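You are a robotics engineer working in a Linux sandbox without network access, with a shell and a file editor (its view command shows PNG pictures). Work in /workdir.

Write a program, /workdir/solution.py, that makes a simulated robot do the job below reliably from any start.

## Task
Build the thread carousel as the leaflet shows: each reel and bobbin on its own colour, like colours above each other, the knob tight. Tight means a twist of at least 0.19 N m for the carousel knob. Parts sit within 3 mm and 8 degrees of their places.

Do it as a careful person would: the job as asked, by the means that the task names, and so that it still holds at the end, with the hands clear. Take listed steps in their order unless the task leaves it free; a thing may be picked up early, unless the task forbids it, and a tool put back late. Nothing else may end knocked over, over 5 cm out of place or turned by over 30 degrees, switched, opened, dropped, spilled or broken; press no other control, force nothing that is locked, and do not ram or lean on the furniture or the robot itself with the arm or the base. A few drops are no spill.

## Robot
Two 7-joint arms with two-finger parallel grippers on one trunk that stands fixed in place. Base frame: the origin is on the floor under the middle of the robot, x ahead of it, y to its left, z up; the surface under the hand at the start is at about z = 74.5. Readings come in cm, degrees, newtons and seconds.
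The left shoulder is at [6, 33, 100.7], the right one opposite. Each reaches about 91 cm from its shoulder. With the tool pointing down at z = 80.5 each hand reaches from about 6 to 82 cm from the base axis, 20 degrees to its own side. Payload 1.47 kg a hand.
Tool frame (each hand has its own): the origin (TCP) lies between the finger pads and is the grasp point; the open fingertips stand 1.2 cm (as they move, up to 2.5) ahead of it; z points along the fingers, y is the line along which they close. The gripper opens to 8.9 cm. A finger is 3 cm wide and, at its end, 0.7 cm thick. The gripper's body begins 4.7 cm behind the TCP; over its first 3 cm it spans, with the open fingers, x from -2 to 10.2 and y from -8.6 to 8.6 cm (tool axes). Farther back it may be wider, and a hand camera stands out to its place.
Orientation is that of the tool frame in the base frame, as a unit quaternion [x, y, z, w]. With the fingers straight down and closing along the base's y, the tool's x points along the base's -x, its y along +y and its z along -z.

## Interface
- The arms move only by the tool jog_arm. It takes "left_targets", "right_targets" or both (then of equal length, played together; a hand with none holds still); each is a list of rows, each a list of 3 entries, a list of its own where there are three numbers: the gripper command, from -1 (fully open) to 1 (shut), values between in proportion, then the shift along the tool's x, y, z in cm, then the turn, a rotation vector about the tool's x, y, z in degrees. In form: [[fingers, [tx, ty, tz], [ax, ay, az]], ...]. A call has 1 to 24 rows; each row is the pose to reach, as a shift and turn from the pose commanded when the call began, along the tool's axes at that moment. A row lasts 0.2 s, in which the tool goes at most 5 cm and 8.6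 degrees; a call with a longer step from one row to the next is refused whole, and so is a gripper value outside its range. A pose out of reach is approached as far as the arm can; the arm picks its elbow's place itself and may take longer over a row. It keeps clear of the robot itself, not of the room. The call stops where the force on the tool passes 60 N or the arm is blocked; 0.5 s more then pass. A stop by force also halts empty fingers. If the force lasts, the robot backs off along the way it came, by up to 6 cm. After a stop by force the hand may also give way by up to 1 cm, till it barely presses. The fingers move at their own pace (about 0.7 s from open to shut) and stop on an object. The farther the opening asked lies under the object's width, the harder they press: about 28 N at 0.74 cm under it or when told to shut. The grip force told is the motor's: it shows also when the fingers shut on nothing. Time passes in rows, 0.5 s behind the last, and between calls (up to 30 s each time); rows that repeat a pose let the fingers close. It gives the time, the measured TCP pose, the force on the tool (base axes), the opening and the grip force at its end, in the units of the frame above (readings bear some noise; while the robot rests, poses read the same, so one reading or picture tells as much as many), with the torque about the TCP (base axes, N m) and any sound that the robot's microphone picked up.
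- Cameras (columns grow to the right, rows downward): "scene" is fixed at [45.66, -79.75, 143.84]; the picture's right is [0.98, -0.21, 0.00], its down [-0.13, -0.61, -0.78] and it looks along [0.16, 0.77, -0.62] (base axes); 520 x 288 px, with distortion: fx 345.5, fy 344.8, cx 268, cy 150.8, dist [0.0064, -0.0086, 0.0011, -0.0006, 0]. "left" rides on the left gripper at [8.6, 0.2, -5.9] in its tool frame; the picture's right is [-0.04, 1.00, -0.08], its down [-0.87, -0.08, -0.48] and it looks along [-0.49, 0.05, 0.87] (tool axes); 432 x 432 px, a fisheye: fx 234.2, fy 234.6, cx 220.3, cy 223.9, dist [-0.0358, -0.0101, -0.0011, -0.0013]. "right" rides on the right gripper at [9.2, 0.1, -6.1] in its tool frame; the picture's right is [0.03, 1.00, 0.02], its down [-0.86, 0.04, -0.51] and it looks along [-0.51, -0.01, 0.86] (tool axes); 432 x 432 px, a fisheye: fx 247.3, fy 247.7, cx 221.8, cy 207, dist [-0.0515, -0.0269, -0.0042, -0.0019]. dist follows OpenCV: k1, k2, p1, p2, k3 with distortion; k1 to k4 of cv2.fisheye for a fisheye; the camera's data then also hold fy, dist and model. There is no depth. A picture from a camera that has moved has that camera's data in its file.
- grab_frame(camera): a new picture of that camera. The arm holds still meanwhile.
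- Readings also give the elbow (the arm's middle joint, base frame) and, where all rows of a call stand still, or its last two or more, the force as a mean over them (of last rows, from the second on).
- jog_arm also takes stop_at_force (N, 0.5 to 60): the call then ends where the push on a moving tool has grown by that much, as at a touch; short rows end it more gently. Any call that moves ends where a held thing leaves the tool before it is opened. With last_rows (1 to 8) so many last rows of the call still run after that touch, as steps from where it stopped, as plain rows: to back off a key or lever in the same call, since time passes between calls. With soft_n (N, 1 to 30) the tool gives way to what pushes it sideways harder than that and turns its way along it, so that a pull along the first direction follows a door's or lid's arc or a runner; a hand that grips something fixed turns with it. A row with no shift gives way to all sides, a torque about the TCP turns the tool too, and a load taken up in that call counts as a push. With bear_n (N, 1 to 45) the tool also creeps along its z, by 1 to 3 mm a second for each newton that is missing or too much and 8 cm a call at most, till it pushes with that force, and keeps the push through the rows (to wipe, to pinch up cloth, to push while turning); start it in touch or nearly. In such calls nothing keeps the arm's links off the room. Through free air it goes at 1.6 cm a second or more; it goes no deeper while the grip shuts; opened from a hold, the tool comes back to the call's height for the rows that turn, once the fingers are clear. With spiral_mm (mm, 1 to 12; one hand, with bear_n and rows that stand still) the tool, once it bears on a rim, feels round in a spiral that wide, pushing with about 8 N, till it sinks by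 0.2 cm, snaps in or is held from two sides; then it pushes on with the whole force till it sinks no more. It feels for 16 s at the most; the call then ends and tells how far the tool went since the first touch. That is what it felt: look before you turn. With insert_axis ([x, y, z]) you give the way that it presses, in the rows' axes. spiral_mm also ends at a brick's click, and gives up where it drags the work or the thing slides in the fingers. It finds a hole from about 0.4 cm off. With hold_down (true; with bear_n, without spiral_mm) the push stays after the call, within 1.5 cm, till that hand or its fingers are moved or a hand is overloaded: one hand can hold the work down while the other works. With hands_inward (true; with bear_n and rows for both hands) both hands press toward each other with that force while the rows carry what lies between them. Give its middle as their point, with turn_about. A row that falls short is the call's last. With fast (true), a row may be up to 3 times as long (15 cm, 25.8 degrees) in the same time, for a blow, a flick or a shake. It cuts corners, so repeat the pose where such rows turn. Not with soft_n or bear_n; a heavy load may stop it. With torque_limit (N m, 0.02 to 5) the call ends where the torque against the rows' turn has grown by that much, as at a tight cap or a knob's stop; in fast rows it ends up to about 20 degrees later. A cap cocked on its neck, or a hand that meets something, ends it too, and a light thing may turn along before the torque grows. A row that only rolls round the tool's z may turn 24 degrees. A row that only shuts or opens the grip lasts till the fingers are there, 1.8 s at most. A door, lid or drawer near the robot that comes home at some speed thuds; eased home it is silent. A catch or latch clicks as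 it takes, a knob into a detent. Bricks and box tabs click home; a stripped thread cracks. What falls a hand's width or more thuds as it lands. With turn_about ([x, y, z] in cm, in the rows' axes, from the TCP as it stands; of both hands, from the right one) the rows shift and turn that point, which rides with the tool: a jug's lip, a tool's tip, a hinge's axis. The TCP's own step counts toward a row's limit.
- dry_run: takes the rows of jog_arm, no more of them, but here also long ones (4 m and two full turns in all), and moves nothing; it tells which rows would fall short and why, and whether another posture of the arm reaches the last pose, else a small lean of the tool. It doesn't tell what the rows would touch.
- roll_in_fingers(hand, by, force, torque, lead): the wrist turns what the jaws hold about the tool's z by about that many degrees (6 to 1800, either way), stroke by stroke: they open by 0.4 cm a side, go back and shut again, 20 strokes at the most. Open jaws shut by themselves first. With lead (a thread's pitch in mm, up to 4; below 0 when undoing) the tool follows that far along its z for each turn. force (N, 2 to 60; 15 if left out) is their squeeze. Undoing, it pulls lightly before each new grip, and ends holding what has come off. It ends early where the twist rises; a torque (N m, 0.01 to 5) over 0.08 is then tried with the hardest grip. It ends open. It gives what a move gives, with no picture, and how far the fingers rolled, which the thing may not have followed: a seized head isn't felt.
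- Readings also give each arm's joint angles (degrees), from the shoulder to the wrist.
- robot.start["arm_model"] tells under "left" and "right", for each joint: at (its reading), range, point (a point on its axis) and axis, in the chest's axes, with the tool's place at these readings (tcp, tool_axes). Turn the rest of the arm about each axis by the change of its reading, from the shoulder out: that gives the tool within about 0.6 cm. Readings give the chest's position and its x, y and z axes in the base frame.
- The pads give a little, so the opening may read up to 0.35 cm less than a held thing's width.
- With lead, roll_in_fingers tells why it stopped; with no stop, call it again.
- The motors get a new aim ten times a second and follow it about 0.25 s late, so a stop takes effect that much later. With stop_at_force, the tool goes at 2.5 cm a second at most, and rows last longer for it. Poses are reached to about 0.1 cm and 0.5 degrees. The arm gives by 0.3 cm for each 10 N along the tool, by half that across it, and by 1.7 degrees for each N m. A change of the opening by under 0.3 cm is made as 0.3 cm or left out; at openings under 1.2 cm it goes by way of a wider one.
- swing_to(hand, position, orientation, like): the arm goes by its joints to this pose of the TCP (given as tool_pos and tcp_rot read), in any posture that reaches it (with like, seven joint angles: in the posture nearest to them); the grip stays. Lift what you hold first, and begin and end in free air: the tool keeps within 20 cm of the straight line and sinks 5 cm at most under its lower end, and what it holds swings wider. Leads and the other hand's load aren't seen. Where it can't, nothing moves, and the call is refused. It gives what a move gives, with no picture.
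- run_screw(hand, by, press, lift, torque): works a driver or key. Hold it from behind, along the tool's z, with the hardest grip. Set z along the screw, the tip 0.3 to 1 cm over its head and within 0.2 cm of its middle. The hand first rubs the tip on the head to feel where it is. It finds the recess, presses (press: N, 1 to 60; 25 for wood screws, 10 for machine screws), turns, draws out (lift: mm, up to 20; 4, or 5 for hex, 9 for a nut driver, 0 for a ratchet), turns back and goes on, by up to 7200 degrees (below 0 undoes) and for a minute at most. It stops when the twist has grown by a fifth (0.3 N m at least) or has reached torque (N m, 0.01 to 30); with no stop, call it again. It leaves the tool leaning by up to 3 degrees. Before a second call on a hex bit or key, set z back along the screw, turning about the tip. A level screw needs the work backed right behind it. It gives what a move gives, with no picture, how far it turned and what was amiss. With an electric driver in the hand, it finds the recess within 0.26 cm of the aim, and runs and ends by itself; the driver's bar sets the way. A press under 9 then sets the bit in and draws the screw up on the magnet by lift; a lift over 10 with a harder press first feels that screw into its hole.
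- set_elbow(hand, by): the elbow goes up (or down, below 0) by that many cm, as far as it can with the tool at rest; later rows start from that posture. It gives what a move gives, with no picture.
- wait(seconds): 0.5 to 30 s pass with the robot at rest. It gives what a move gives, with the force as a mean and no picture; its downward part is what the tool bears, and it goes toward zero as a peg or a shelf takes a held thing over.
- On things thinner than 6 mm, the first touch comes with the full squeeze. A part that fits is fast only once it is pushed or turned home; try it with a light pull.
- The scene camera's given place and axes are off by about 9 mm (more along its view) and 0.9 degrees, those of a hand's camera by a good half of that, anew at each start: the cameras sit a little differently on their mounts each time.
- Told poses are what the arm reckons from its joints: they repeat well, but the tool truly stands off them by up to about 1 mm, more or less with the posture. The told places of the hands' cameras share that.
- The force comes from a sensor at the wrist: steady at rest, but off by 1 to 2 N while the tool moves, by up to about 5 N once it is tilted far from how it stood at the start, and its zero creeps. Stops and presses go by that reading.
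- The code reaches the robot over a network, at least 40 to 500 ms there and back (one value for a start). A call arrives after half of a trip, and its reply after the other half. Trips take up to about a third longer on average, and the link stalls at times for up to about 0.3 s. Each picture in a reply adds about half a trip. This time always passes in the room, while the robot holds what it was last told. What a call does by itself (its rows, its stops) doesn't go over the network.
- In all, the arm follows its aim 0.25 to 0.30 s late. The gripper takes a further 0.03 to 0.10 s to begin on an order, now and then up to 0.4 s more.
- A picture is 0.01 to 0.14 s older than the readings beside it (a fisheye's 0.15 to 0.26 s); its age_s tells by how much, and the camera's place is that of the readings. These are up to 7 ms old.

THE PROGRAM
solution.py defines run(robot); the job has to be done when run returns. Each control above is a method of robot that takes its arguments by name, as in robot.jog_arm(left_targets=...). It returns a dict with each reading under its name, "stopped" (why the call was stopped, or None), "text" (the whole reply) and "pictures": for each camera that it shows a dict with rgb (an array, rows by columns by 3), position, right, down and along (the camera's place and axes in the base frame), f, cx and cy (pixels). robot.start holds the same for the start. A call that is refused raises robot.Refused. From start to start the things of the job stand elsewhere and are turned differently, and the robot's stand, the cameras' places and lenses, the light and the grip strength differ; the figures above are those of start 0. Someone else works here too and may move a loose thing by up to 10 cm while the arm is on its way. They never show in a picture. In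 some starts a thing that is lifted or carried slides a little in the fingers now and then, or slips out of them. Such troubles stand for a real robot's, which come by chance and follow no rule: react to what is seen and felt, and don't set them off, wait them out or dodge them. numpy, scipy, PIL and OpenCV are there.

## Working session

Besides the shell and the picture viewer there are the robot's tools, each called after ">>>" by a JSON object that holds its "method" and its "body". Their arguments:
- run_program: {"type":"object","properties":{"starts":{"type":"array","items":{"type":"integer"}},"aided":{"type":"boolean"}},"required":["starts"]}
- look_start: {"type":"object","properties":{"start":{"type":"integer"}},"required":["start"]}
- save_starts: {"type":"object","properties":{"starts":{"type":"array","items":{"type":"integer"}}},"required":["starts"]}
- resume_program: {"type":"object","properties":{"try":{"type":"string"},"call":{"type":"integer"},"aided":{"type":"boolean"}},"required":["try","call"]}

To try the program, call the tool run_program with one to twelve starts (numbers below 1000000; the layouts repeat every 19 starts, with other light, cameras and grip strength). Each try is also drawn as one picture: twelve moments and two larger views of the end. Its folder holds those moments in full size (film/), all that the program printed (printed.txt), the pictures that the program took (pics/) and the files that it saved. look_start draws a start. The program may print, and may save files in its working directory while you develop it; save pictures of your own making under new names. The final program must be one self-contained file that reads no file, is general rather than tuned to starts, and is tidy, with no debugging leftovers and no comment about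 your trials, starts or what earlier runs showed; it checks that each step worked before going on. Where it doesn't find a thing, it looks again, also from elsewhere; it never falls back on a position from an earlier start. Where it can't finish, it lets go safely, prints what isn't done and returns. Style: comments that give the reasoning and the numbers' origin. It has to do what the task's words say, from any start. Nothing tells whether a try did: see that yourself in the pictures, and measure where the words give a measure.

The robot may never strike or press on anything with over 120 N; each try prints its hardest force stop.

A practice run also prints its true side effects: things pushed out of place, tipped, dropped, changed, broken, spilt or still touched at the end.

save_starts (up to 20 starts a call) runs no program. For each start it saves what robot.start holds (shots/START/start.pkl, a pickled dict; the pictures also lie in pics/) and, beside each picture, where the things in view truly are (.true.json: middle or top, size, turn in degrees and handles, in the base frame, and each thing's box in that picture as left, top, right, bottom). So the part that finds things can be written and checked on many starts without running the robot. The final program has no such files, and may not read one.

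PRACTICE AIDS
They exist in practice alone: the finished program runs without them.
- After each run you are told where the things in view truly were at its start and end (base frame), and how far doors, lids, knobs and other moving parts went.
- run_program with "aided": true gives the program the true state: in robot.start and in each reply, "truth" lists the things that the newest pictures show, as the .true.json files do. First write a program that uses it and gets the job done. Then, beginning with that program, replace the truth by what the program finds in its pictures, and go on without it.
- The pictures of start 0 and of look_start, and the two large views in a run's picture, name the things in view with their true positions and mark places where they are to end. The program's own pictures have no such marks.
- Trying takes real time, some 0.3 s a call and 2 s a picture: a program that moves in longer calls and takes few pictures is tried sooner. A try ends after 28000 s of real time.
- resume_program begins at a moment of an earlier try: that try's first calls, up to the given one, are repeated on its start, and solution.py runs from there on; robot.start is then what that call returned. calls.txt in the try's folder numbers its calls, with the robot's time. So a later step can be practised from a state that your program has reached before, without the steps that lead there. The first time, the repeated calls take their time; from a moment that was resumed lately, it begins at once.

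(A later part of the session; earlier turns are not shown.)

```bash
cd /workdir && wc -l src/* dev/* && cat src/a_geometry.py src/b_parts.py src/c_vision.py
```

```text
    106 src/a_geometry.py
    167 src/b_parts.py
    313 src/c_vision.py
    195 src/d_finding.py
    136 src/e_arm.py
    227 src/f_scene.py
    408 src/g_job.py
      0 dev/boards0.pkl
      0 dev/boards1.pkl
      0 dev/boards10.pkl
      0 dev/boards11.pkl
      1 dev/boards12.pkl
      0 dev/boards13.pkl
      0 dev/boards14.pkl
      1 dev/boards15.pkl
      0 dev/boards16.pkl
      0 dev/boards17.pkl
      0 dev/boards18.pkl
      0 dev/boards2.pkl
      0 dev/boards3.pkl
      0 dev/boards4.pkl
      0 dev/boards5.pkl
      0 dev/boards6.pkl
      0 dev/boards7.pkl
      0 dev/boards8.pkl
      1 dev/boards9.pkl
    125 dev/cal.pkl
      1 dev/cal0.pkl
     22 dev/e1.py
     44 dev/e2.py
     53 dev/e3.py
     22 dev/e4.py
     35 dev/e5.py
      4 dev/ed.py
     46 dev/found0.pkl
     45 dev/found1.pkl
     41 dev/found10.pkl
     43 dev/found11.pkl
     48 dev/found12.pkl
     41 dev/found13.pkl
     44 dev/found14.pkl
     41 dev/found15.pkl
     44 dev/found16.pkl
     44 dev/found17.pkl
     41 dev/found18.pkl
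     47 dev/found2.pkl
     49 dev/found3.pkl
     42 dev/found4.pkl
     43 dev/found5.pkl
     43 dev/found6.pkl
     42 dev/found7.pkl
     41 dev/found8.pkl
     44 dev/found9.pkl
     36 dev/lib0.py
     53 dev/lib1.py
     66 dev/load.py
     13 dev/mont.py
   1154 dev/obs.pkl
    177 dev/pos.pkl
     65 dev/rec.py
     50 dev/t_base.py
     22 dev/t_board.py
      8 dev/t_board2.py
     30 dev/t_cal.py
     33 dev/t_cal2.py
     15 dev/t_cal3.py
     27 dev/t_col.py
     23 dev/t_det.py
     12 dev/t_det2.py
     24 dev/t_load.py
     11 dev/t_mos.py
     13 dev/t_peg.py
     24 dev/t_plan.py
     19 dev/t_prof.py
     24 dev/t_shape.py
     22 dev/t_shape2.py
     12 dev/t_slide.py
     27 dev/v0.py
   4650 total
import numpy as np
import cv2
from scipy.optimize import least_squares, linear_sum_assignment
from scipy.spatial.transform import Rotation

# ---------------------------------------------------------------------------
# Geometry. Lengths are in cm, angles in degrees, all in the base frame.
# ---------------------------------------------------------------------------

UP = np.array([0.0, 0.0, 1.0])
norm = np.linalg.norm


def turn(rotvec):
    return Rotation.from_rotvec(rotvec, degrees=True).as_matrix()


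def rotvec_of(matrix):
    return Rotation.from_matrix(matrix).as_rotvec(degrees=True)


def wrap(angle):
    return (angle + 180.0) % 360.0 - 180.0


def unit(v):
    return v / (norm(v, axis=-1, keepdims=True) + 1e-12)


def level(angle):
    """Level unit vector(s) at the given bearing(s)."""
    a = np.radians(angle)
    return np.stack([np.cos(a), np.sin(a), 0.0 * a], axis=-1)


def bearing(v):
    return float(np.degrees(np.arctan2(v[1], v[0])))


def at_height(p, z):
    return np.array([p[0], p[1], z], float)


def gap(p, q):
    """Level distance."""
    return norm((np.asarray(p) - q)[..., :2], axis=-1)


def swing(a, b):
    """The shortest turn that takes the unit vector a to b."""
    axis = np.cross(a, b)
    return turn(unit(axis) * np.degrees(np.arctan2(norm(axis), a @ b)))


def tool_axes(heading, lean=0.0):
    """Fingers down and jaws level. The camera stands out toward `heading`;
    a positive `lean` raises the camera and moves the wrist the other way."""
    return turn(heading * UP) @ turn([0, -lean, 0]) @ np.diag([1.0, -1.0, -1.0])


def split_axes(axes):
    """A tool orientation as its heading and the tilt (a level rotation vector) on top of it."""
    tilt = swing(-UP, axes[:, 2])
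    return bearing((tilt.T @ axes)[:, 0]), rotvec_of(tilt)


# ---------------------------------------------------------------------------
# The hand's shape, from the robot's description and one hand's pictures of the other
# ---------------------------------------------------------------------------

OPEN = 8.9


def fingertip(opening):
    """How far the fingertips stand ahead of the TCP. They swing on 5.5 cm links,
    which gives the stated 1.2 cm when open and 2.5 cm when nearly shut."""
    return float(np.sqrt(5.5 ** 2 - (opening / 2 - 0.9) ** 2) - 3.0)


def hand_boxes(opening):
    """The hand as boxes [low corner, high corner] in the tool frame."""
    tip, half = fingertip(opening), opening / 2
    boxes = []
    for thick, back, front in ((0.8, tip - 1.7, tip),              # fingertips
                               (1.3, tip - 4.0, tip - 1.7),        # fingers
                               (4.6, -7.0, tip - 4.0)):            # links
        boxes.append([[-1.6, half, back], [1.6, half + thick, front]])
        boxes.append([[-1.6, -half - thick, back], [1.6, -half, front]])
    boxes += [[[-2.6, -5.4, -8.0], [3.6, 5.4, -4.7]],              # palm
              [[-3.6, -5.4, -20.0], [3.9, 5.4, -8.0]],             # body
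              [[-5.8, -1.8, -12.0], [-3.0, 1.8, -8.2]],            # box on its back
              [[3.6, -2.5, -13.0], [11.8, 2.5, -5.8]]]             # camera and its strut
    return np.array(boxes)


def box_distance(points, boxes):
    """Distance of each point (rows) from each box (columns); below 0 inside."""
    out = np.maximum(boxes[:, 0] - points[:, None], points[:, None] - boxes[:, 1])
    return norm(np.maximum(out, 0), axis=2) + np.minimum(out.max(axis=2), 0)


def box_corners(boxes):
    picks = np.array([[i, j, k] for i in (0, 1) for j in (0, 1) for k in (0, 1)])
    return np.stack([boxes[:, picks[:, axis], axis] for axis in range(3)], axis=-1)


# ---------------------------------------------------------------------------
# The kit. Sizes are measured from calibrated pictures and the jaws' readings; all
# parts of one kit share one scale, which is measured on the base.
# ---------------------------------------------------------------------------

# Hue and saturation of the seven colours, with the grey table as white.
COLOURS = {"red": (358, 0.59), "orange": (21, 0.63), "yellow": (46, 0.57), "green": (124, 0.39),
           "blue": (220, 0.54), "purple": (272, 0.42), "black": (0, 0.03)}
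SPOT_ANGLES = np.arange(7) * 360.0 / 7
BOARD = 0.8         # thickness of the two boards that the parts are laid out on
PLATE = {"base": 1.57, "deck": 0.67}
PEG_TOP = {"base": 4.5, "deck": 2.1}
SHOULDER = 11.0     # the post is square up to here and round above
POST_TOP = 15.1


class Shape:
    """A round part, with heights counted from its foot.
    solids: cylinders (from, to, radius); rings: the circles (height, radius) that show as
    edges, the upper rim and the bore first; spots: (radius of their circle, radius of one)."""

    def __init__(self, name, height, width, solids, rings, spots=None):
        self.name, self.height, self.width, self.spots = name, height, width, spots
        self.solids, self.rings = np.array(solids, float), np.array(rings, float)


BASE = Shape("base", POST_TOP, 16.3, [(0, 1.55, 8.1), (1.55, SHOULDER, 0.65), (SHOULDER, POST_TOP, 0.4)],
             [(1.55, 8.05)], (5.6, 1.97))
DECK = Shape("deck", 2.4, 12.4, [(0, 0.62, 6.1), (0.62, 2.32, 1.48)], [(0.62, 6.1), (2.32, 1.49)], (4.4, 1.36))
SPACER = Shape("spacer", 7.5, 2.65, [(0, 7.48, 1.33)], [(7.48, 1.31), (7.48, 0.75), (0.02, 1.33), (0.02, 0.75)])
REEL = Shape("reel", 4.35, 2.97, [(0.32, 4.0, 1.38), (0.02, 0.32, 1.47), (4.0, 4.3, 1.47)],
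             [(4.3, 1.47), (4.31, 0.38), (0.02, 1.47), (0.02, 0.38), (4.0, 1.47), (0.33, 1.38)])
BOBBIN = Shape("bobbin", 1.13, 2.0, [(0, 1.13, 0.99)], [(1.13, 0.99), (1.12, 0.28), (0, 1.0), (0.01, 0.28)])
DISH = Shape("dish", 1.05, 5.19, [(0, 0.3, 2.58)], [(1.1, 2.55), (0.45, 0.44), (0.02, 2.6)])
CUSHION = Shape("cushion", 2.2, 4.29, [(0.45, 1.5, 2.13)], [(1.5, 2.14), (1.95, 0.38), (0.45, 2.15)])
KNOB = Shape("knob", 1.8, 2.79, [(0.5, 1.52, 1.36)], [(1.52, 1.41), (1.66, 0.35), (0.5, 1.36)])

# The leaflet's order; a part's name is its shape and its colour.
STEPS = [[(SPACER, None)], [(REEL, c) for c in COLOURS], [(DECK, None)], [(BOBBIN, c) for c in COLOURS],
         [(DISH, None)], [(CUSHION, None)], [(KNOB, None)]]
NAMES = [name for step in STEPS for name in step]
# Over the base's foot: where a part's foot ends up, and the top of the pin that it goes on.
SEAT = {SPACER: 1.55, REEL: 1.55, DECK: 9.07, BOBBIN: 9.72, DISH: 11.5, CUSHION: 11.95, KNOB: 13.9}
PIN = {REEL: PEG_TOP["base"], BOBBIN: SEAT[DECK] + PEG_TOP["deck"]}
# Where the hand would meet the post's top, a part that is well on its pin slides the last bit by itself.
SHORT = {SPACER: (1.3,), REEL: (0, 1.0, 1.6)}
# How far the fingertips go down a part's side: as deep as its neighbours on the carousel allow.
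DEPTH = {SPACER: 1.7, REEL: 1.45, DECK: 1.35, BOBBIN: 0.8, DISH: 0.78, CUSHION: 1.25, KNOB: 1.2}


def title(name):
    return f"{name[1]} {name[0].name}" if name[1] else name[0].name


class Thing:
    """One part: its middle `p`, its axes `R` (z along the bore) and its colour."""

    def __init__(self, shape, scale, p, R=None, colour=None):
        self.shape, self.scale, self.colour = shape, scale, colour
        self.p, self.R = np.array(p, float), np.eye(3) if R is None else R
        self.height, self.radius = scale * shape.height, scale * shape.width / 2
        self.score = 0.0

    def posed(self, p, R=None):
        return Thing(self.shape, self.scale, p, self.R if R is None else R, self.colour)

    @property
    def name(self):
        return self.shape, self.colour

    @property
    def width(self):
        """Between the jaws; the deck is taken by its hub."""
        return 3.09 * self.scale if self.shape is DECK else 2 * self.radius

    @property
    def axis(self):
        return self.R[:, 2]

    @property
    def tilt(self):
        return float(np.degrees(np.arccos(np.clip(self.axis[2], -1, 1))))

    def along(self, height):
        """The point of the axis at an (unscaled) height over the foot."""
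        return self.p + self.axis * (height * self.scale - self.height / 2)

    def spots(self):
        ring = self.shape.spots[0] * self.scale * level(SPOT_ANGLES) @ self.R.T
        return self.along(PLATE[self.shape.name]) + ring

    def cylinders(self):
        """(foot, length, radius) of each solid, pegs included."""
        out = [(self.along(a), (b - a) * self.scale, r * self.scale) for a, b, r in self.shape.solids]
        if self.shape.spots:
            length = (PEG_TOP[self.shape.name] - PLATE[self.shape.name]) * self.scale
            out += [(spot, length, 0.4) for spot in self.spots()]
        return out

    def hides(self, eye, points, grow):
        """Which points this part, grown by `grow`, hides from the eye."""
        hidden = np.zeros(len(points), bool)
        d = (points - eye) @ self.R
        a = d[:, 0] ** 2 + d[:, 1] ** 2 + 1e-12
        dz = np.where(np.abs(d[:, 2]) < 1e-9, 1e-9, d[:, 2])
        for foot, length, radius in self.cylinders():
            o = (eye - foot) @ self.R
            b = d[:, :2] @ o[:2]
            disc = b * b - a * (o[:2] @ o[:2] - (radius + grow) ** 2)
            root = np.sqrt(np.maximum(disc, 0))
            ends = np.array([(-grow - o[2]) / dz, (length + grow - o[2]) / dz])
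            enter = np.maximum((-b - root) / a, ends.min(axis=0))
            leave = np.minimum((-b + root) / a, ends.max(axis=0))
            hidden |= (disc > 0) & (enter < leave) & (enter < 1) & (leave > 0)
        return hidden

    def outline(self, eye):
        """Points and tangents of the edges that can be seen from the eye."""
        circles = [(self.along(h), r * self.scale) for h, r in self.shape.rings]
        if self.shape.spots:
            circles += [(spot, self.shape.spots[1] * self.scale) for spot in self.spots()]
        points, tangents = [], []
        for centre, radius in circles:
            angles = np.linspace(0, 360, int(np.clip(24 * radius, 12, 36)), endpoint=False)
            points.append(centre + radius * level(angles) @ self.R.T)
            tangents.append(level(angles + 90) @ self.R.T)
        if not self.shape.spots:
            foot, length, radius = self.cylinders()[0]
            o = (eye - foot) @ self.R
            if norm(o[:2]) > 1.5 * radius:
                half = np.degrees(np.arccos(radius / norm(o[:2])))
                steps = np.linspace(0.15, 0.85, max(2, int(2.5 * length)))[:, None] * length * self.axis
                for side in (-half, half):
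                    points.append(foot + radius * self.R @ level(bearing(o) + side) + steps)
                    tangents.append(np.tile(self.axis, (len(steps), 1)))
        points, tangents = np.vstack(points), np.vstack(tangents)
        keep = ~self.hides(eye, points, -0.03)
        return points[keep], tangents[keep]

    def surface(self):
        """Points on the part, under 1.5 cm apart, to keep the hand clear of."""
        out = []
        for foot, length, radius in self.cylinders() if self.shape.spots else [(self.along(0), self.height, self.radius)]:
            ring = radius * level(np.linspace(0, 360, int(4 + 8 * radius), endpoint=False)) @ self.R.T
            out += [foot + h * self.axis + ring for h in np.linspace(0, length, 2 + int(length / 1.2))]
        return np.vstack(out)



class Board:
    """A board that parts are laid out on. The one for the threads has four rows of four pegs:
    two near rows of short ones, two far rows of long ones, and one of those thick."""

    def __init__(self, top, yaw, half):
        self.top, self.R, self.half = top, turn(yaw * UP), np.array(half)
        self.pegs = np.zeros((0, 3))

    def add_pegs(self, scale):
        pegs = grid(6.16 * np.arange(-1.5, 2), 5.88 * np.arange(-1.5, 2), [0.6])
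        pegs[8:, 2] = 1.05
        rims = [peg + (0.65 if k == 8 else 0.25) * level(np.arange(0, 360, 60)) for k, peg in enumerate(pegs)]
        self.pegs = self.top + scale * np.vstack(rims) @ self.R.T

    def distance(self, points):
        """Level distance from its outline; 0 inside."""
        return norm(np.maximum(np.abs((points - self.top) @ self.R)[..., :2] - self.half, 0), axis=-1)

# ---------------------------------------------------------------------------
# Pictures
# ---------------------------------------------------------------------------

FIELD_OF_VIEW = np.radians(57)      # the fisheyes' image circle ends at 60 degrees
FLAT_SPAN, FLAT_SIZE = 1.25, 560    # the view from straight above: tan(51 degrees), pixels


def sample(image, pixels, smooth=cv2.INTER_LINEAR, border=cv2.BORDER_REPLICATE):
    """The image's values at pixel positions of any shape."""
    flat = pixels.reshape(-1, 2).astype(np.float32)
    block = np.pad(flat, ((0, -len(flat) % 256 or 256), (0, 0))).reshape(-1, 256, 2)
    values = cv2.remap(image, block, None, smooth, borderMode=border)
    return values.reshape((-1,) + image.shape[2:])[:len(flat)].reshape(pixels.shape[:-1] + image.shape[2:])


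def camera_pose(picture):
    u, _, vt = np.linalg.svd(np.array([picture["right"], picture["down"], picture["along"]], float).T)
    return np.array(picture["position"], float), u @ vt


class Mount:
    """Where a camera is told to sit in its tool frame, and by how much that is off."""
< truncated lines 377-382 >
... self.correct(np.zeros(6))

    def correct(self, error):
        self.error, self.twist = np.array(error), turn(error[3:])


class View:
    """One picture of a hand camera."""

    def __init__(self, picture, mount, opening):
        self.mount, self.opening = mount, opening
        self.load = None        # what the hand held, which hides a part of the picture
        self.told_eye, self.told_R = camera_pose(picture)
        self.axes = self.told_R @ mount.R.T
        self.tcp = self.told_eye - self.axes @ mount.eye
        self.focal = np.array([picture["f"], picture.get("fy", picture["f"])])
        self.centre = np.array([picture["cx"], picture["cy"]])
        self.dist = np.array(picture["dist"], float)
        self.rgb = cv2.GaussianBlur(np.asarray(picture["rgb"], np.float32), (0, 0), 0.7)
        gx, gy = (cv2.Sobel(self.rgb, cv2.CV_32F, i, 1 - i, scale=0.125) for i in (1, 0))
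        tensor = np.dstack([(gx * gx).sum(2), (gx * gy).sum(2), (gy * gy).sum(2)])
        energy = tensor[..., 0] + tensor[..., 2]
        # Most of a picture is plain table, so the median gradient is the grain.
        self.grain = float(np.sqrt(np.median(energy[60:-60, 60:-60]))) + 0.3
        # Scaled by the surrounding contrast, a faint edge counts nearly as much as a strong one.
        self.edges = tensor / (1.6 * cv2.GaussianBlur(energy, (0, 0), 1.8) + 6 * self.grain ** 2)[..., None]

    @property
    def eye(self):
        return self.told_eye + self.told_R @ self.mount.error[:3]

    @property
    def R(self):
        return self.told_R @ self.mount.twist

    def project(self, points):
        q = (points - self.eye) @ self.R
        r = np.hypot(q[..., 0], q[..., 1]) + 1e-9
        angle = np.minimum(np.arctan2(r, q[..., 2]), 1.2)
        bent = angle * np.polyval(np.r_[self.dist[3::-1], 1.0], angle * angle)
        return q[..., :2] * (bent / r)[..., None] * self.focal + self.centre

    def sees(self, points, margin=0.05):
        """Which points lie in the picture and are not behind the hand."""
        pixels = self.project(points)
        seen = unit(points - self.eye) @ self.R[:, 2] > np.cos(FIELD_OF_VIEW)
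        seen &= ((pixels > 3) & (pixels < np.array(self.rgb.shape[1::-1]) - 4)).all(axis=-1)
        start = (self.eye - self.tcp) @ self.axes
        inverse = 1.0 / ((points - self.eye) @ self.axes + 1e-9)
        for low, high in hand_boxes(self.opening)[:8]:
            a, b = (low - margin - start) * inverse, (high + margin - start) * inverse
            enter, leave = np.minimum(a, b).max(axis=-1), np.maximum(a, b).min(axis=-1)
            seen &= ~((enter < leave) & (enter < 1) & (leave > 0))
        return seen

    def normals(self, points, tangents):
        pixels = self.project(points)
        return pixels, unit(self.project(points + 0.01 * tangents) - pixels)[..., ::-1] * [1, -1]

    def support(self, pixels, normals):
        """About 1 where an edge runs square to the normal, 0 on plain ground, below 0 across it."""
        xx, xy, yy = np.moveaxis(sample(self.edges, pixels), -1, 0)
        nx, ny = normals[..., 0], normals[..., 1]
        return np.clip((xx - yy) * (nx * nx - ny * ny) + 4 * xy * nx * ny, -0.3, 1.0)

    def edge_offsets(self, pixels, normals, reach):
        """How far along each normal the nearest clear edge lies (pixels), and its weight."""
        steps = np.arange(-reach - 1, reach + 1.01, 0.25)
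        profile = sample(self.rgb, pixels[:, None] + steps[:, None] * normals[:, None], cv2.INTER_CUBIC)
        slope, steps = norm(profile[:, 6:] - profile[:, :-6], axis=2) / 1.5, steps[4:-4]
        before, here, after = slope[:, :-2], slope[:, 1:-1], slope[:, 2:]
        merit = here * ((here >= before) & (here > after)) * np.exp(-(steps / reach) ** 2)
        best = np.arange(len(pixels)), merit.argmax(axis=1)
        shift = 0.5 * (before - after)[best] / np.minimum((before - 2 * here + after)[best], -1e-6)
        offsets = steps[best[1]] + 0.25 * np.clip(shift, -1, 1)
        weight = np.clip(2 * self.support(pixels + offsets[:, None] * normals, normals), 0, 1)
        return offsets, weight * (merit[best] > 0)

    def from_above(self):
        """The edges as a camera looking straight down from the same place would show them,
        so that every level circle is a circle: cos and sin of twice their direction, and a mask."""
        t = np.linspace(-FLAT_SPAN, FLAT_SPAN, FLAT_SIZE)
        rays = np.dstack(np.meshgrid(t, t) + (-np.ones((FLAT_SIZE, FLAT_SIZE)),))
        pixels = self.project(self.eye + rays)
        mask = self.sees(self.eye + 30 * rays[2::4, 2::4], 0.5).astype(np.float32)
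        mask = cv2.resize(mask, (FLAT_SIZE, FLAT_SIZE))
        xx, xy, yy = np.moveaxis(sample(self.edges, pixels), -1, 0)
        (ub, ua), (vb, va) = np.gradient(pixels[..., 0]), np.gradient(pixels[..., 1])
        aa = xx * ua * ua + 2 * xy * ua * va + yy * va * va
        bb = xx * ub * ub + 2 * xy * ub * vb + yy * vb * vb
        ab = xx * ua * ub + xy * (ua * vb + ub * va) + yy * va * vb
        strength = mask * np.minimum(xx + yy, 1.0) / (aa + bb + 1e-9)
        return np.dstack([(aa - bb) * strength, 2 * ab * strength, mask]).astype(np.float32)


def visible_outline(thing, view, others):
    points, tangents = thing.outline(view.eye)
    keep = view.sees(points)
    sight = unit(thing.p - view.eye)
    for other in [*others, view.load] if view.load else others:
        reach = sum(np.hypot(t.radius, t.height / 2) for t in (thing, other))
        if norm(np.cross(other.p - view.eye, sight)) < reach:
            keep &= ~other.hides(view.eye, points, 0.08)
    return points[keep], tangents[keep], len(points)


def match(thing, views, others=(), shifts=np.zeros((1, 3))):
    """How well the pictures' edges bear out the thing (0 to 1), for each shift of it."""
    total, count, whole = np.zeros(len(shifts)), 0, 1
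    for view in views:
        points, tangents, whole = visible_outline(thing, view, others)
        if len(points):
            normals = view.normals(points, tangents)[1]
            total += view.support(view.project(points + shifts[:, None]), normals).sum(axis=1)
            count += len(points)
    # A thing that is all but hidden earns no trust from the few points that show.
    return total / max(count, 0.3 * whole)


def grid(*ranges):
    return np.stack(np.meshgrid(*ranges, indexing="ij"), axis=-1).reshape(-1, len(ranges)).astype(float)


def span(half, step):
    return np.arange(-round(half / step), round(half / step) + 1) * step


def best_shift(thing, views, others, shifts):
    scores = match(thing, views, others, shifts)
    out = thing.posed(thing.p + shifts[scores.argmax()])
    out.score = scores.max()
    return out


def fit(thing, views, others=(), slack=(0.5, 0.5, 0.5, 0.01, 0.01, 0.01), frame=np.eye(3),
        reaches=(3, 2, 1.5, 1.5), prior=None):
    """Pull the thing's outline onto the pictures' edges. `slack` tells how far it is expected
    to be from `prior` (or from where it starts): cm along, then degrees about, the frame's axes."""
    prior = prior or thing
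    stiffness = np.diag(1.0 / np.square(slack))
    for reach in reaches:
        away = np.r_[(thing.p - prior.p) @ frame, rotvec_of(thing.R @ prior.R.T) @ frame]
        lhs, rhs = stiffness.copy(), -stiffness @ away
        for view in views:
            points, tangents, _ = visible_outline(thing, view, others)
            if len(points) < 4:
                continue
            pixels, normals = view.normals(points, tangents)
            offsets, weight = view.edge_offsets(pixels, normals, reach)
            slope = np.stack([((view.project(points + 0.01 * e) - pixels) * normals).sum(axis=1) / 0.01
                              for e in np.eye(3)], axis=1)
            rows = np.hstack([slope @ frame, np.radians(np.cross(points - thing.p, slope)) @ frame])
            # Edges are good to 0.2 pixels, but neighbours err alike: count each as 0.6.
            weight = weight / (1 + (offsets / (0.4 * reach)) ** 2) / 0.6 ** 2
            lhs += rows.T @ (rows * weight[:, None])
            rhs += rows.T @ (offsets * weight)
        step = np.linalg.solve(lhs, rhs)
        thing = thing.posed(thing.p + frame @ step[:3], turn(frame @ step[3:]) @ thing.R)
    thing.score = match(thing, views, others)[0]
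    return thing


class Sweep:
    """Lays several pictures over each other on level planes. Only edges that truly lie
    at a plane's height fall together there."""

    CELL = 0.1

    def __init__(self, views, low, high):
        self.views = views
        self.flats = [view.from_above() for view in views]
        self.low = np.array(low[:2], float)
        self.size = tuple(int(n) for n in (np.array(high[:2]) - self.low) / self.CELL)

    def cells(self):
        x, y = np.meshgrid(*(self.low[i] + self.CELL * np.arange(self.size[i]) for i in (0, 1)))
        return np.dstack([x, y, 0 * x])

    def beside(self, things, margin):
        """Which cells none of the things covers."""
        cells = self.cells()
        return np.all([gap(cells, thing.p) > thing.radius + margin for thing in things], axis=0)

    def plane(self, z):
        total = np.zeros(self.size[::-1] + (3,), np.float32)
        for view, flat in zip(self.views, self.flats):
            zoom = (FLAT_SIZE - 1) / (2 * FLAT_SPAN) / max(view.eye[2] - z, 1.0)
            corner = (self.low - view.eye[:2]) * zoom + (FLAT_SIZE - 1) / 2
            total += cv2.warpAffine(flat, np.c_[np.eye(2) * zoom * self.CELL, corner], self.size,
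                                    flags=cv2.INTER_LINEAR | cv2.WARP_INVERSE_MAP)
        return total[..., :2] / np.maximum(total[..., 2:], min(2, len(self.views)))

    def respond(self, plane, points, normals):
        """For each cell, how well the plane shows an outline (points, normals' bearings) round it."""
        half = int(np.abs(points).max() / self.CELL) + 3
        kernel = np.zeros((2 * half + 1, 2 * half + 1, 2), np.float32)
        cells = np.round(points[:, :2] / self.CELL).astype(int) + half
        np.add.at(kernel, (cells[:, 1], cells[:, 0]), level(2 * normals)[:, :2] / len(points))
        return sum(cv2.filter2D(plane[..., i], -1, kernel[..., i], borderType=cv2.BORDER_CONSTANT) for i in (0, 1))

    def circles(self, plane, radius):
        angles = np.arange(0.0, 360.0, 2.0)
        return self.respond(plane, radius * level(angles), angles)

    def peaks(self, response, least, apart, most):
        """The strongest local maxima, as (value, xy)."""
        window = np.ones((2 * int(apart / self.CELL) + 1,) * 2, np.uint8)
        rows, cols = np.nonzero((response >= cv2.dilate(response, window)) & (response > least))
        order = np.argsort(-response[rows, cols])[:most]
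        return [(response[r, c], self.low + self.CELL * np.array([c, r])) for r, c in zip(rows[order], cols[order])]

    def value(self, response, xy):
        return sample(response, (xy - self.low) / self.CELL)


def find_plate(shape, scale, sweep, heights, tolerance):
    """The base or the deck, known by its ring of seven spots, whose size may be off by `tolerance`.
    Each pair of round spots, taken as neighbours or next but one, proposes a ring."""
    ring, radius = (scale * r for r in shape.spots)
    best, found = 0.2, None
    for z in heights:
        plane = sweep.plane(z)
        response = np.max([sweep.circles(plane, radius * (1 + k)) for k in span(tolerance, 0.04)], axis=0)
        spots = [xy for _, xy in sweep.peaks(response, 0.2, radius, 25)]
        response = cv2.dilate(response, np.ones((3, 3), np.uint8))
        for a, b, steps in ((a, b, steps) for a in spots for b in spots for steps in (1, 2)):
            half = np.pi * steps / 7
            size = norm(b - a) / 2 / np.sin(half)
            if abs(size / ring - 1) < tolerance:
                centre = (a + b) / 2 + (b - a)[::-1] * [-1, 1] / 2 / np.tan(half)
                yaw = bearing(a - centre)
                score = sweep.value(response, centre + size * level(yaw + SPOT_ANGLES)[:, :2]).mean()
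                if score > best:
                    best, found = score, (at_height(centre, z), yaw, size)
    if found is None:
        return None
    centre, yaw, size = found
    if len(sweep.views) == 1:       # one picture tells the distance by the size alone
        centre = sweep.views[0].eye + (centre - sweep.views[0].eye) * ring / size
    plate = Thing(shape, scale, centre, turn(yaw * UP))
    plate = plate.posed(2 * centre - plate.along(PLATE[shape.name]))
    return fit(plate, sweep.views, slack=(1, 1, 2, 5, 5, 5), reaches=(4, 3, 3, 2, 1.5, 1.5))



def spot_pixels(plate, view):
    """Where the middle of each spot shows in the picture, and how much of its rim vouches for that."""
    angles = np.arange(0.0, 360.0, 8.0)
    found = []
    for spot in plate.spots():
        points = spot + plate.shape.spots[1] * plate.scale * level(angles) @ plate.R.T
        pixels, normals = view.normals(points, level(angles + 90) @ plate.R.T)
        offsets, weight = view.edge_offsets(pixels, normals, 2)
        weight = weight * (view.sees(points) & ~plate.hides(view.eye, points + 0.3 * UP, 0.15))
        # The rim may also swell, so that blur doesn't shift the middle of a half-hidden spot.
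        rows, shift = np.c_[normals, np.ones(len(angles))], np.zeros(3)
        for _ in range(4):
            w = weight / (1 + ((offsets - rows @ shift) / 0.3) ** 2)
            shift = np.linalg.solve(rows.T @ (rows * w[:, None]) + 0.1 * np.eye(3), rows.T @ (w * offsets))
        found.append(np.r_[view.project(spot) + shift[:2], w.mean()])
    return np.array(found)


def calibrate(views, plates):
    """Find the camera's error on its mount from several views of the base, each with the base as
    that view alone shows it. Gives the base, with the kit's scale, and each view's misfit in cm."""
    mount, yaw = views[0].mount, bearing(plates[-1].R[:, 0])
    seen = [np.roll(spot_pixels(plate, view), round(wrap(bearing(plate.R[:, 0]) - yaw) * 7 / 360), axis=0)
            for view, plate in zip(views, plates)]

    def misfit(x):
        # The mount is off by about 0.5 cm and 0.5 degrees, each told pose by a few tenths of a mm.
        mount.correct(x[:6])
        spots = x[6:9] + BASE.spots[0] * x[10] * level(x[9] + SPOT_ANGLES)
        pixels = [(view.project(spots + wobble) - s[:, :2]) * s[:, 2:] / 0.08
                  for view, s, wobble in zip(views, seen, x[11:].reshape(-1, 3))]
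        return np.r_[x[:6] / 0.7, np.ravel(pixels), x[11:] / 0.03]

    start = np.r_[mount.error, plates[-1].along(PLATE["base"]), yaw, 1.0, np.zeros(3 * len(views))]
    x = least_squares(misfit, start, loss="soft_l1", f_scale=2.0, x_scale="jac", max_nfev=80).x
    mount.correct(x[:6])
    mount.white = np.median([view.rgb[60:300:4, 60:-60:4] for view in views], axis=(0, 1, 2))
    base = Thing(BASE, x[10], x[6:9], turn(x[9] * UP))
    return base.posed(2 * x[6:9] - base.along(PLATE["base"])), norm(x[11:].reshape(-1, 3), axis=1)
```

```bash
cd /workdir && cat src/d_finding.py src/e_arm.py
```

```text
# ---------------------------------------------------------------------------
# Finding the parts
# ---------------------------------------------------------------------------

def chroma(rgb):
    """Hue and saturation as a point of the colour wheel."""
    hsv = cv2.cvtColor(np.asarray(rgb, np.float32).reshape(-1, 1, 3), cv2.COLOR_RGB2HSV).reshape(np.shape(rgb))
    return hsv[..., 1:2] * level(hsv[..., 0])[..., :2]


def tint(points, normals, views, others):
    """The colour of a patch of surface, from the half of the views with the least glare."""
    seen = []
    for view in views:
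        keep = view.sees(points) & ((unit(view.eye - points) * normals).sum(axis=1) > 0.25)
        for other in others:
            keep &= ~other.hides(view.eye, points + 0.2 * normals, 0.12)
        if keep.sum() >= 5:
            seen.append(np.median(sample(view.rgb, view.project(points[keep])), axis=0) / view.mount.white)
    return chroma(np.mean(sorted(seen, key=min)[:(len(seen) + 1) // 2], axis=0)) if seen else None


def thread_tint(thing, views, others):
    """A reel shows its colour on its side, a bobbin all over."""
    around = level(np.arange(0.0, 360.0, 20.0)) @ thing.R.T
    if thing.shape is REEL:
        patches = [(thing.along(h) + 0.92 * thing.radius * around, around) for h in (1.2, 2.2, 3.2)]
    else:
        patches = [(thing.p + side * thing.height / 2 * thing.axis + 0.66 * thing.radius * around,
                    side * thing.axis + 0 * around) for side in (-1, 1)]
        patches.append((thing.p + 0.9 * thing.radius * around, around))
    return tint(*(np.vstack(part) for part in zip(*patches)), views, others)


def unlike(colour, seen):
    """Distance on the colour wheel; neighbouring colours lie 0.25 apart."""
    hue, saturation = COLOURS[colour]
    return 0.3 if seen is None else norm(seen - saturation * level(hue)[:2])


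def spot_tints(plate, views, others=()):
    """Taken near each spot's rim, which shows even when a reel or bobbin sits on it."""
    around = 0.84 * plate.shape.spots[1] * plate.scale * level(np.arange(0.0, 360.0, 12.0)) @ plate.R.T
    return [tint(spot + around, plate.axis + 0 * around, views, [plate, *others]) for spot in plate.spots()]


def spot_colours(plate, views):
    """The colours of a plate's seven spots, in the order of its spots()."""
    cost = [[unlike(colour, seen) ** 2 for colour in COLOURS] for seen in spot_tints(plate, views)]
    return [list(COLOURS)[k] for k in linear_sum_assignment(cost)[1]]


def count_from(colours, plate, views, others=()):
    """The same plate, its axes turned by whole spots so that its spots() have these colours."""
    seen = spot_tints(plate, views, others)
    first = np.argmin([sum(unlike(colour, seen[(i + k) % 7]) for i, colour in enumerate(colours)) for k in range(7)])
    out = plate.posed(plate.p, plate.R @ turn(SPOT_ANGLES[first] * UP))
    out.score = plate.score
    return out


def track(thing, views, others, leeway=0.6):
    """A thing that should be within `leeway` of where it was, as these pictures show it."""
    shifts = grid(span(leeway, 0.1), span(leeway, 0.1), [0])
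    tilt, rise = (0.01, 0.001) if thing.tilt < 3 else (4, 0.03)
    spin = 3 if thing.shape.spots or thing.tilt > 3 else 0.01
    return fit(best_shift(thing, views, others, shifts), views, others, slack=(0.3, 0.3, rise, tilt, tilt, spin))


def refind_plate(plate, views, others):
    """A plate of known height and size that has been moved: first its rim, then its spots."""
    sweep = Sweep(views, plate.p - 24, plate.p + 24)
    height, radius = plate.shape.rings[0]
    response = sweep.circles(cv2.GaussianBlur(sweep.plane(plate.along(height)[2]), (0, 0), 1.0), radius * plate.scale)
    shifts = grid(span(0.2, 0.1), span(0.2, 0.1), [0])
    guesses = [best_shift(plate.posed(at_height(xy, plate.p[2]), turn(yaw * UP)), views, others, shifts)
               for _, xy in sweep.peaks(response, 0.0, 1.0, 4) for yaw in np.arange(0, 360 / 7, 1.5)]
    return track(max(guesses + [plate.posed(plate.p)], key=lambda t: t.score), views, others, 0.2)


def try_leaning(thing, views, others):
    """A part that seems to stand may lean on a board's edge or on a peg. Gives the better reading."""
    top = thing.along(thing.shape.height)
    guesses = []
    for angle in (12, 24):
        for way in range(0, 360, 30):
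            lean = turn(angle * level(way))
            guesses.append(best_shift(thing.posed(top + lean @ (thing.p - top), lean), views, others,
                                      grid(span(0.15, 0.15), span(0.15, 0.15), span(0.5, 0.25))))
    leaning = fit(max(guesses, key=lambda t: t.score), views, others, slack=(0.4, 0.4, 0.4, 10, 10, 0.01))
    return leaning if leaning.tilt > 9 and leaning.score > thing.score + 0.08 else thing


def proposals(shape, scale, sweep, table, known, lying, count):
    """Where parts of a shape may stand, or lie, on the table or on a board."""
    radius, height = scale * shape.width / 2, scale * shape.height
    free = sweep.beside(known, 0.3)
    guesses = []
    for floor in (table, table + BOARD):
        if lying:
            plane, t = sweep.plane(floor + radius), np.linspace(-0.9, 0.9, 30)
            box = np.vstack([grid(t * height / 2, [-radius, radius], [0]), grid([-height / 2, height / 2], t[::2] * radius, [0])])
            normals = np.r_[np.full(60, 90.0), np.zeros(30)]
            ways = np.arange(0.0, 180.0, 10.0)
            responses = np.array([sweep.respond(plane, box @ turn(way * UP).T, normals + way) for way in ways])
            for value, xy in sweep.peaks(responses.max(axis=0) * free, 0.15, 0.6, count):
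                way = ways[np.argmax([sweep.value(response, xy) for response in responses])]
                guesses.append((value, at_height(xy, floor + radius), swing(UP, level(way))))
        else:
            response = np.mean([sweep.circles(sweep.plane(floor + h), r) for h, r in scale * shape.rings[:2]], axis=0)
            guesses += [(value, at_height(xy, floor + height / 2), None)
                        for value, xy in sweep.peaks(response * free, 0.15, 0.8, count)]
    found = []
    for _, p, R in guesses:
        thing = best_shift(Thing(shape, scale, p, R), sweep.views, known, grid(*[span(0.3, 0.15)] * 3))
        if thing.score > 0.2:
            thing = fit(thing, sweep.views, known, slack=(0.3, 0.3, 0.3) + ((3, 3, 8) if lying else (0.01,) * 3))
            found.append(try_leaning(thing, sweep.views, known) if not lying and 0.25 < thing.score < 0.7 else thing)
    return found


def find_parts(wanted, scale, sweep, table, known):
    """Look for the wanted (shape, colour) pairs in the sweep. The clearest part is taken first,
    and what it covers or hides no longer counts for or against the others."""
    shapes = list(dict.fromkeys(shape for shape, _ in wanted))
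    taken = []

    def missing(shape):
        return sum(s is shape for s, _ in wanted) - sum(t.shape is shape for t in taken)

    pool = []
    # Real parts score 0.5 to 0.9, chance patterns up to 0.35.
    for lying, least in ((False, 0.55), (True, 0.38)):
        for shape in shapes:
            if missing(shape) > 0:
                pool += proposals(shape, scale, sweep, table, known + taken, lying, missing(shape) + 3)
        while pool:
            best = max(pool, key=lambda t: t.score)
            if best.score < least:
                break
            taken.append(best)
            pool = [t for t in pool if gap(t.p, best.p) > 0.8 * (t.radius + best.radius)]
            for thing in pool:
                if gap(thing.p, best.p) < 10:
                    thing.score = match(thing, sweep.views, known + taken)[0]
    found = {}
    for shape in shapes:
        names = [name for name in wanted if name[0] is shape]
        things = [t for t in taken if t.shape is shape]
        off = np.zeros((len(things), len(names)))
        for i, thing in enumerate(things):
            if names[0][1]:
                seen = thread_tint(thing, sweep.views, [t for t in known + taken if t is not thing])
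                off[i] = [unlike(colour, seen) for _, colour in names]
        doubt = np.array([1 - t.score for t in things])[:, None]
        for i, k in zip(*linear_sum_assignment(off ** 2 + 0.1 * doubt)):
            if off[i, k] < 0.35:
                things[i].colour = names[k][1]
                found[names[k]] = things[i]
    return found


def find_board(sweep, z, known):
    """A rectangle of 17 to 28 cm a side at a board's height: for each turn of it, the two pairs
    of straight edges that lie evenly about one middle."""
    plane = cv2.GaussianBlur(sweep.plane(z) * sweep.beside(known, 0.7)[..., None], (0, 0), 1.5)
    steps, middle = span(32, 0.2), sweep.cells().mean(axis=(0, 1))
    square = grid(steps, steps, [0]).reshape(len(steps), -1, 3)
    halves = np.arange(43, 71)
    best, found = 0.2, None
    for yaw in np.arange(-45.0, 45.0, 1.5):
        cells = middle + square @ turn(yaw * UP).T
        across = sample(plane, (cells[..., :2] - sweep.low) / sweep.CELL, border=cv2.BORDER_CONSTANT) @ level(2 * yaw)[:2]
        lines = cv2.blur(across, (85, 1)), cv2.blur(-across, (1, 85))
        pairs = [np.array([np.roll(line, h, axis) + np.roll(line, -h, axis) for h in halves], np.float32)
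                 for axis, line in enumerate(np.sqrt(np.maximum(lines, 0)))]
        score = ((pairs[0].max(axis=0) + pairs[1].max(axis=0)) / 4) ** 2
        i, k = np.unravel_index(score.argmax(), score.shape)
        if score[i, k] > best:
            best = score[i, k]
            found = Board(at_height(cells[i, k], z), yaw, [0.2 * halves[pair[:, i, k].argmax()] for pair in pairs])
    return found


def bare_table(cells, views):
    """Which cells most views show as plain grey table; the floor beyond its edge is brown or dark."""
    votes, count = np.zeros(cells.shape[:-1]), np.zeros(cells.shape[:-1])
    for view in views:
        seen = view.sees(cells, 0.6)
        rgb = sample(view.rgb, view.project(cells)) / view.mount.white
        votes += seen & (norm(chroma(rgb), axis=-1) < 0.2) & (rgb.max(axis=-1) > 0.3)
        count += seen
    return votes > 0.6 * np.maximum(count, 1)

# ---------------------------------------------------------------------------
# The arms
# ---------------------------------------------------------------------------

class Trouble(Exception):
    """A step did not work out."""


class Arm:
    # From the arm model: the wrist lies 24.7 cm behind the TCP and 7.6 cm off the tool's
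    # axis, and at most 64.9 cm from the shoulder.
    WRIST_BACK, WRIST_OFF, STRETCH = 24.7, 7.6, 64.0

    def __init__(self, robot, side, state):
        self.robot, self.side, self.state = robot, side, state
        self.sign = 1 if side == "left" else -1
        self.shoulder = np.array(robot.start["chest position"], float) + [6.0, 33.0 * self.sign, 0.0]
        self.mount = Mount(robot.start["pictures"][side], self.tcp, self.axes)
        self.asked_opening = self.opening
        self.held = None        # the part between the jaws, in the tool frame
        self.parked = False

    def read(self, name):
        return np.array(self.state[f"{self.side}_{name}"], float)

    @property
    def tcp(self):
        return self.read("tool_pos")

    @property
    def axes(self):
        return Rotation.from_quat(self.read("tcp_rot")).as_matrix()

    @property
    def opening(self):
        return float(self.read("opening"))

    @property
    def load(self):
        """The held part, in the base frame."""
        return self.held.posed(self.tcp + self.axes @ self.held.p, self.axes @ self.held.R)

    @load.setter
    def load(self, part):
        self.held = part.posed((part.p - self.tcp) @ self.axes, self.axes.T @ part.R)

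    @property
    def holds(self):
        """The jaws are told to shut well under the part's width, so without it they do."""
        return self.held is not None and self.opening > self.held.width - 0.7

    def outward(self, p):
        return bearing(p - self.shoulder)

    def wrist(self, p, axes):
        back = p - self.WRIST_BACK * axes[:, 2]
        home = self.shoulder - back
        return back + self.WRIST_OFF * unit(home - axes[:, 2] * (home @ axes[:, 2]))

    def reaches(self, p, axes):
        return 22.0 < norm(self.wrist(p, axes) - self.shoulder) < self.STRETCH

    def within_reach(self, p, axes):
        """The nearest point toward the shoulder, at the same height, that the arm reaches."""
        while norm(self.wrist(p, axes) - self.shoulder) > self.STRETCH and gap(p, self.shoulder) > 30:
            p = p - 0.25 * level(self.outward(p))
        return p

    def roll(self, p, axes):
        """About what the last joint reads there: 0 with the camera pointing away from the shoulder."""
        return wrap(split_axes(axes)[0] - self.outward(p - self.WRIST_BACK * axes[:, 2]))

    def line(self, start, end, step=4.0, unwind=False):
        """Rows from one pose to another. With `unwind`, the turn from the present pose goes
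        the way round that the last joint's range (175 degrees either way) allows."""
        (p0, axes0), (p1, axes1) = start, end
        (heading0, tilt0), (heading1, tilt1) = split_axes(axes0), split_axes(axes1)
        spin = wrap(heading1 - heading0)
        if unwind:
            joint = self.sign * self.read("joint angles")[6]
            roll = joint + wrap(self.roll(p0, axes0) - joint)
            spin += 360 * round((self.roll(p1, axes1) - roll - spin) / 360)
        # A row may go 5 cm and turn 8.6 degrees.
        count = int(np.ceil(max(norm(p1 - p0) / step, np.hypot(spin, norm(tilt1 - tilt0)) / 8.2, 1)))
        while True:
            rows = [(p0 + t * (p1 - p0), turn(tilt0 + t * (tilt1 - tilt0)) @ tool_axes(heading0 + t * spin))
                    for t in np.arange(count + 1) / count]
            if all(norm(rotvec_of(a[1].T @ b[1])) < 8.3 for a, b in zip(rows, rows[1:])):
                return rows[1:]
            count += 1

    def call(self, control, **arguments):
        """Run one control; tells why it was stopped, if it was."""
        try:
            reply = getattr(self.robot, control)(**arguments)
        except self.robot.Refused as refusal:
            raise Trouble(f"{control} was refused: {refusal}")
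        self.state.update(reply)
        return reply.get("stopped")

    def play(self, poses, **options):
        """Go through the poses, 24 to a call. Rows count from the measured pose, so each
        call also makes up for what the last one fell short."""
        grip = float(np.clip(1 - 2 * self.asked_opening / OPEN, -1, 1))
        for first in range(0, len(poses), 24):
            p0, axes0 = self.tcp, self.axes
            rows = [[grip, (axes0.T @ (p - p0)).tolist(), rotvec_of(axes0.T @ axes).tolist()]
                    for p, axes in poses[first:first + 24]]
            rows[0][2] = (np.array(rows[0][2]) * min(1.0, 8.5 / (norm(rows[0][2]) + 1e-9))).tolist()
            stopped = self.call("jog_arm", **{f"{self.side}_targets": rows}, **options)
            if stopped:
                return stopped
        return None

    def move(self, p, axes=None, step=4.0, settle=1, **options):
        poses = self.line((self.tcp, self.axes), (p, self.axes if axes is None else axes), step)
        return self.play(poses + poses[-1:] * settle, **options)

    def lower(self, p, axes=None, slowly=1.2, force=4.0):
        """Go straight down to a pose, or until something is touched. A stop comes 0.25 s late and the
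        arm gives 0.3 cm for 10 N, so at the 1 cm/s of the last bit a touch stays under 15 N."""
        axes = self.axes if axes is None else axes
        top = max(self.tcp[2] - 0.1, p[2])
        over, near = (at_height(p, top), axes), (at_height(p, min(top, p[2] + slowly)), axes)
        poses = self.line((self.tcp, self.axes), over) + self.line(over, near) + self.line(near, (p, axes), 0.2)
        return self.play(poses + poses[-1:], stop_at_force=force)

    def jaws(self, opening):
        self.asked_opening = float(np.clip(opening, 0, OPEN))
        return self.play([(self.tcp, self.axes)] * 3)

    def look(self):
        picture = self.robot.grab_frame(camera=self.side)["pictures"][self.side]
        return View(picture, self.mount, self.opening)
```

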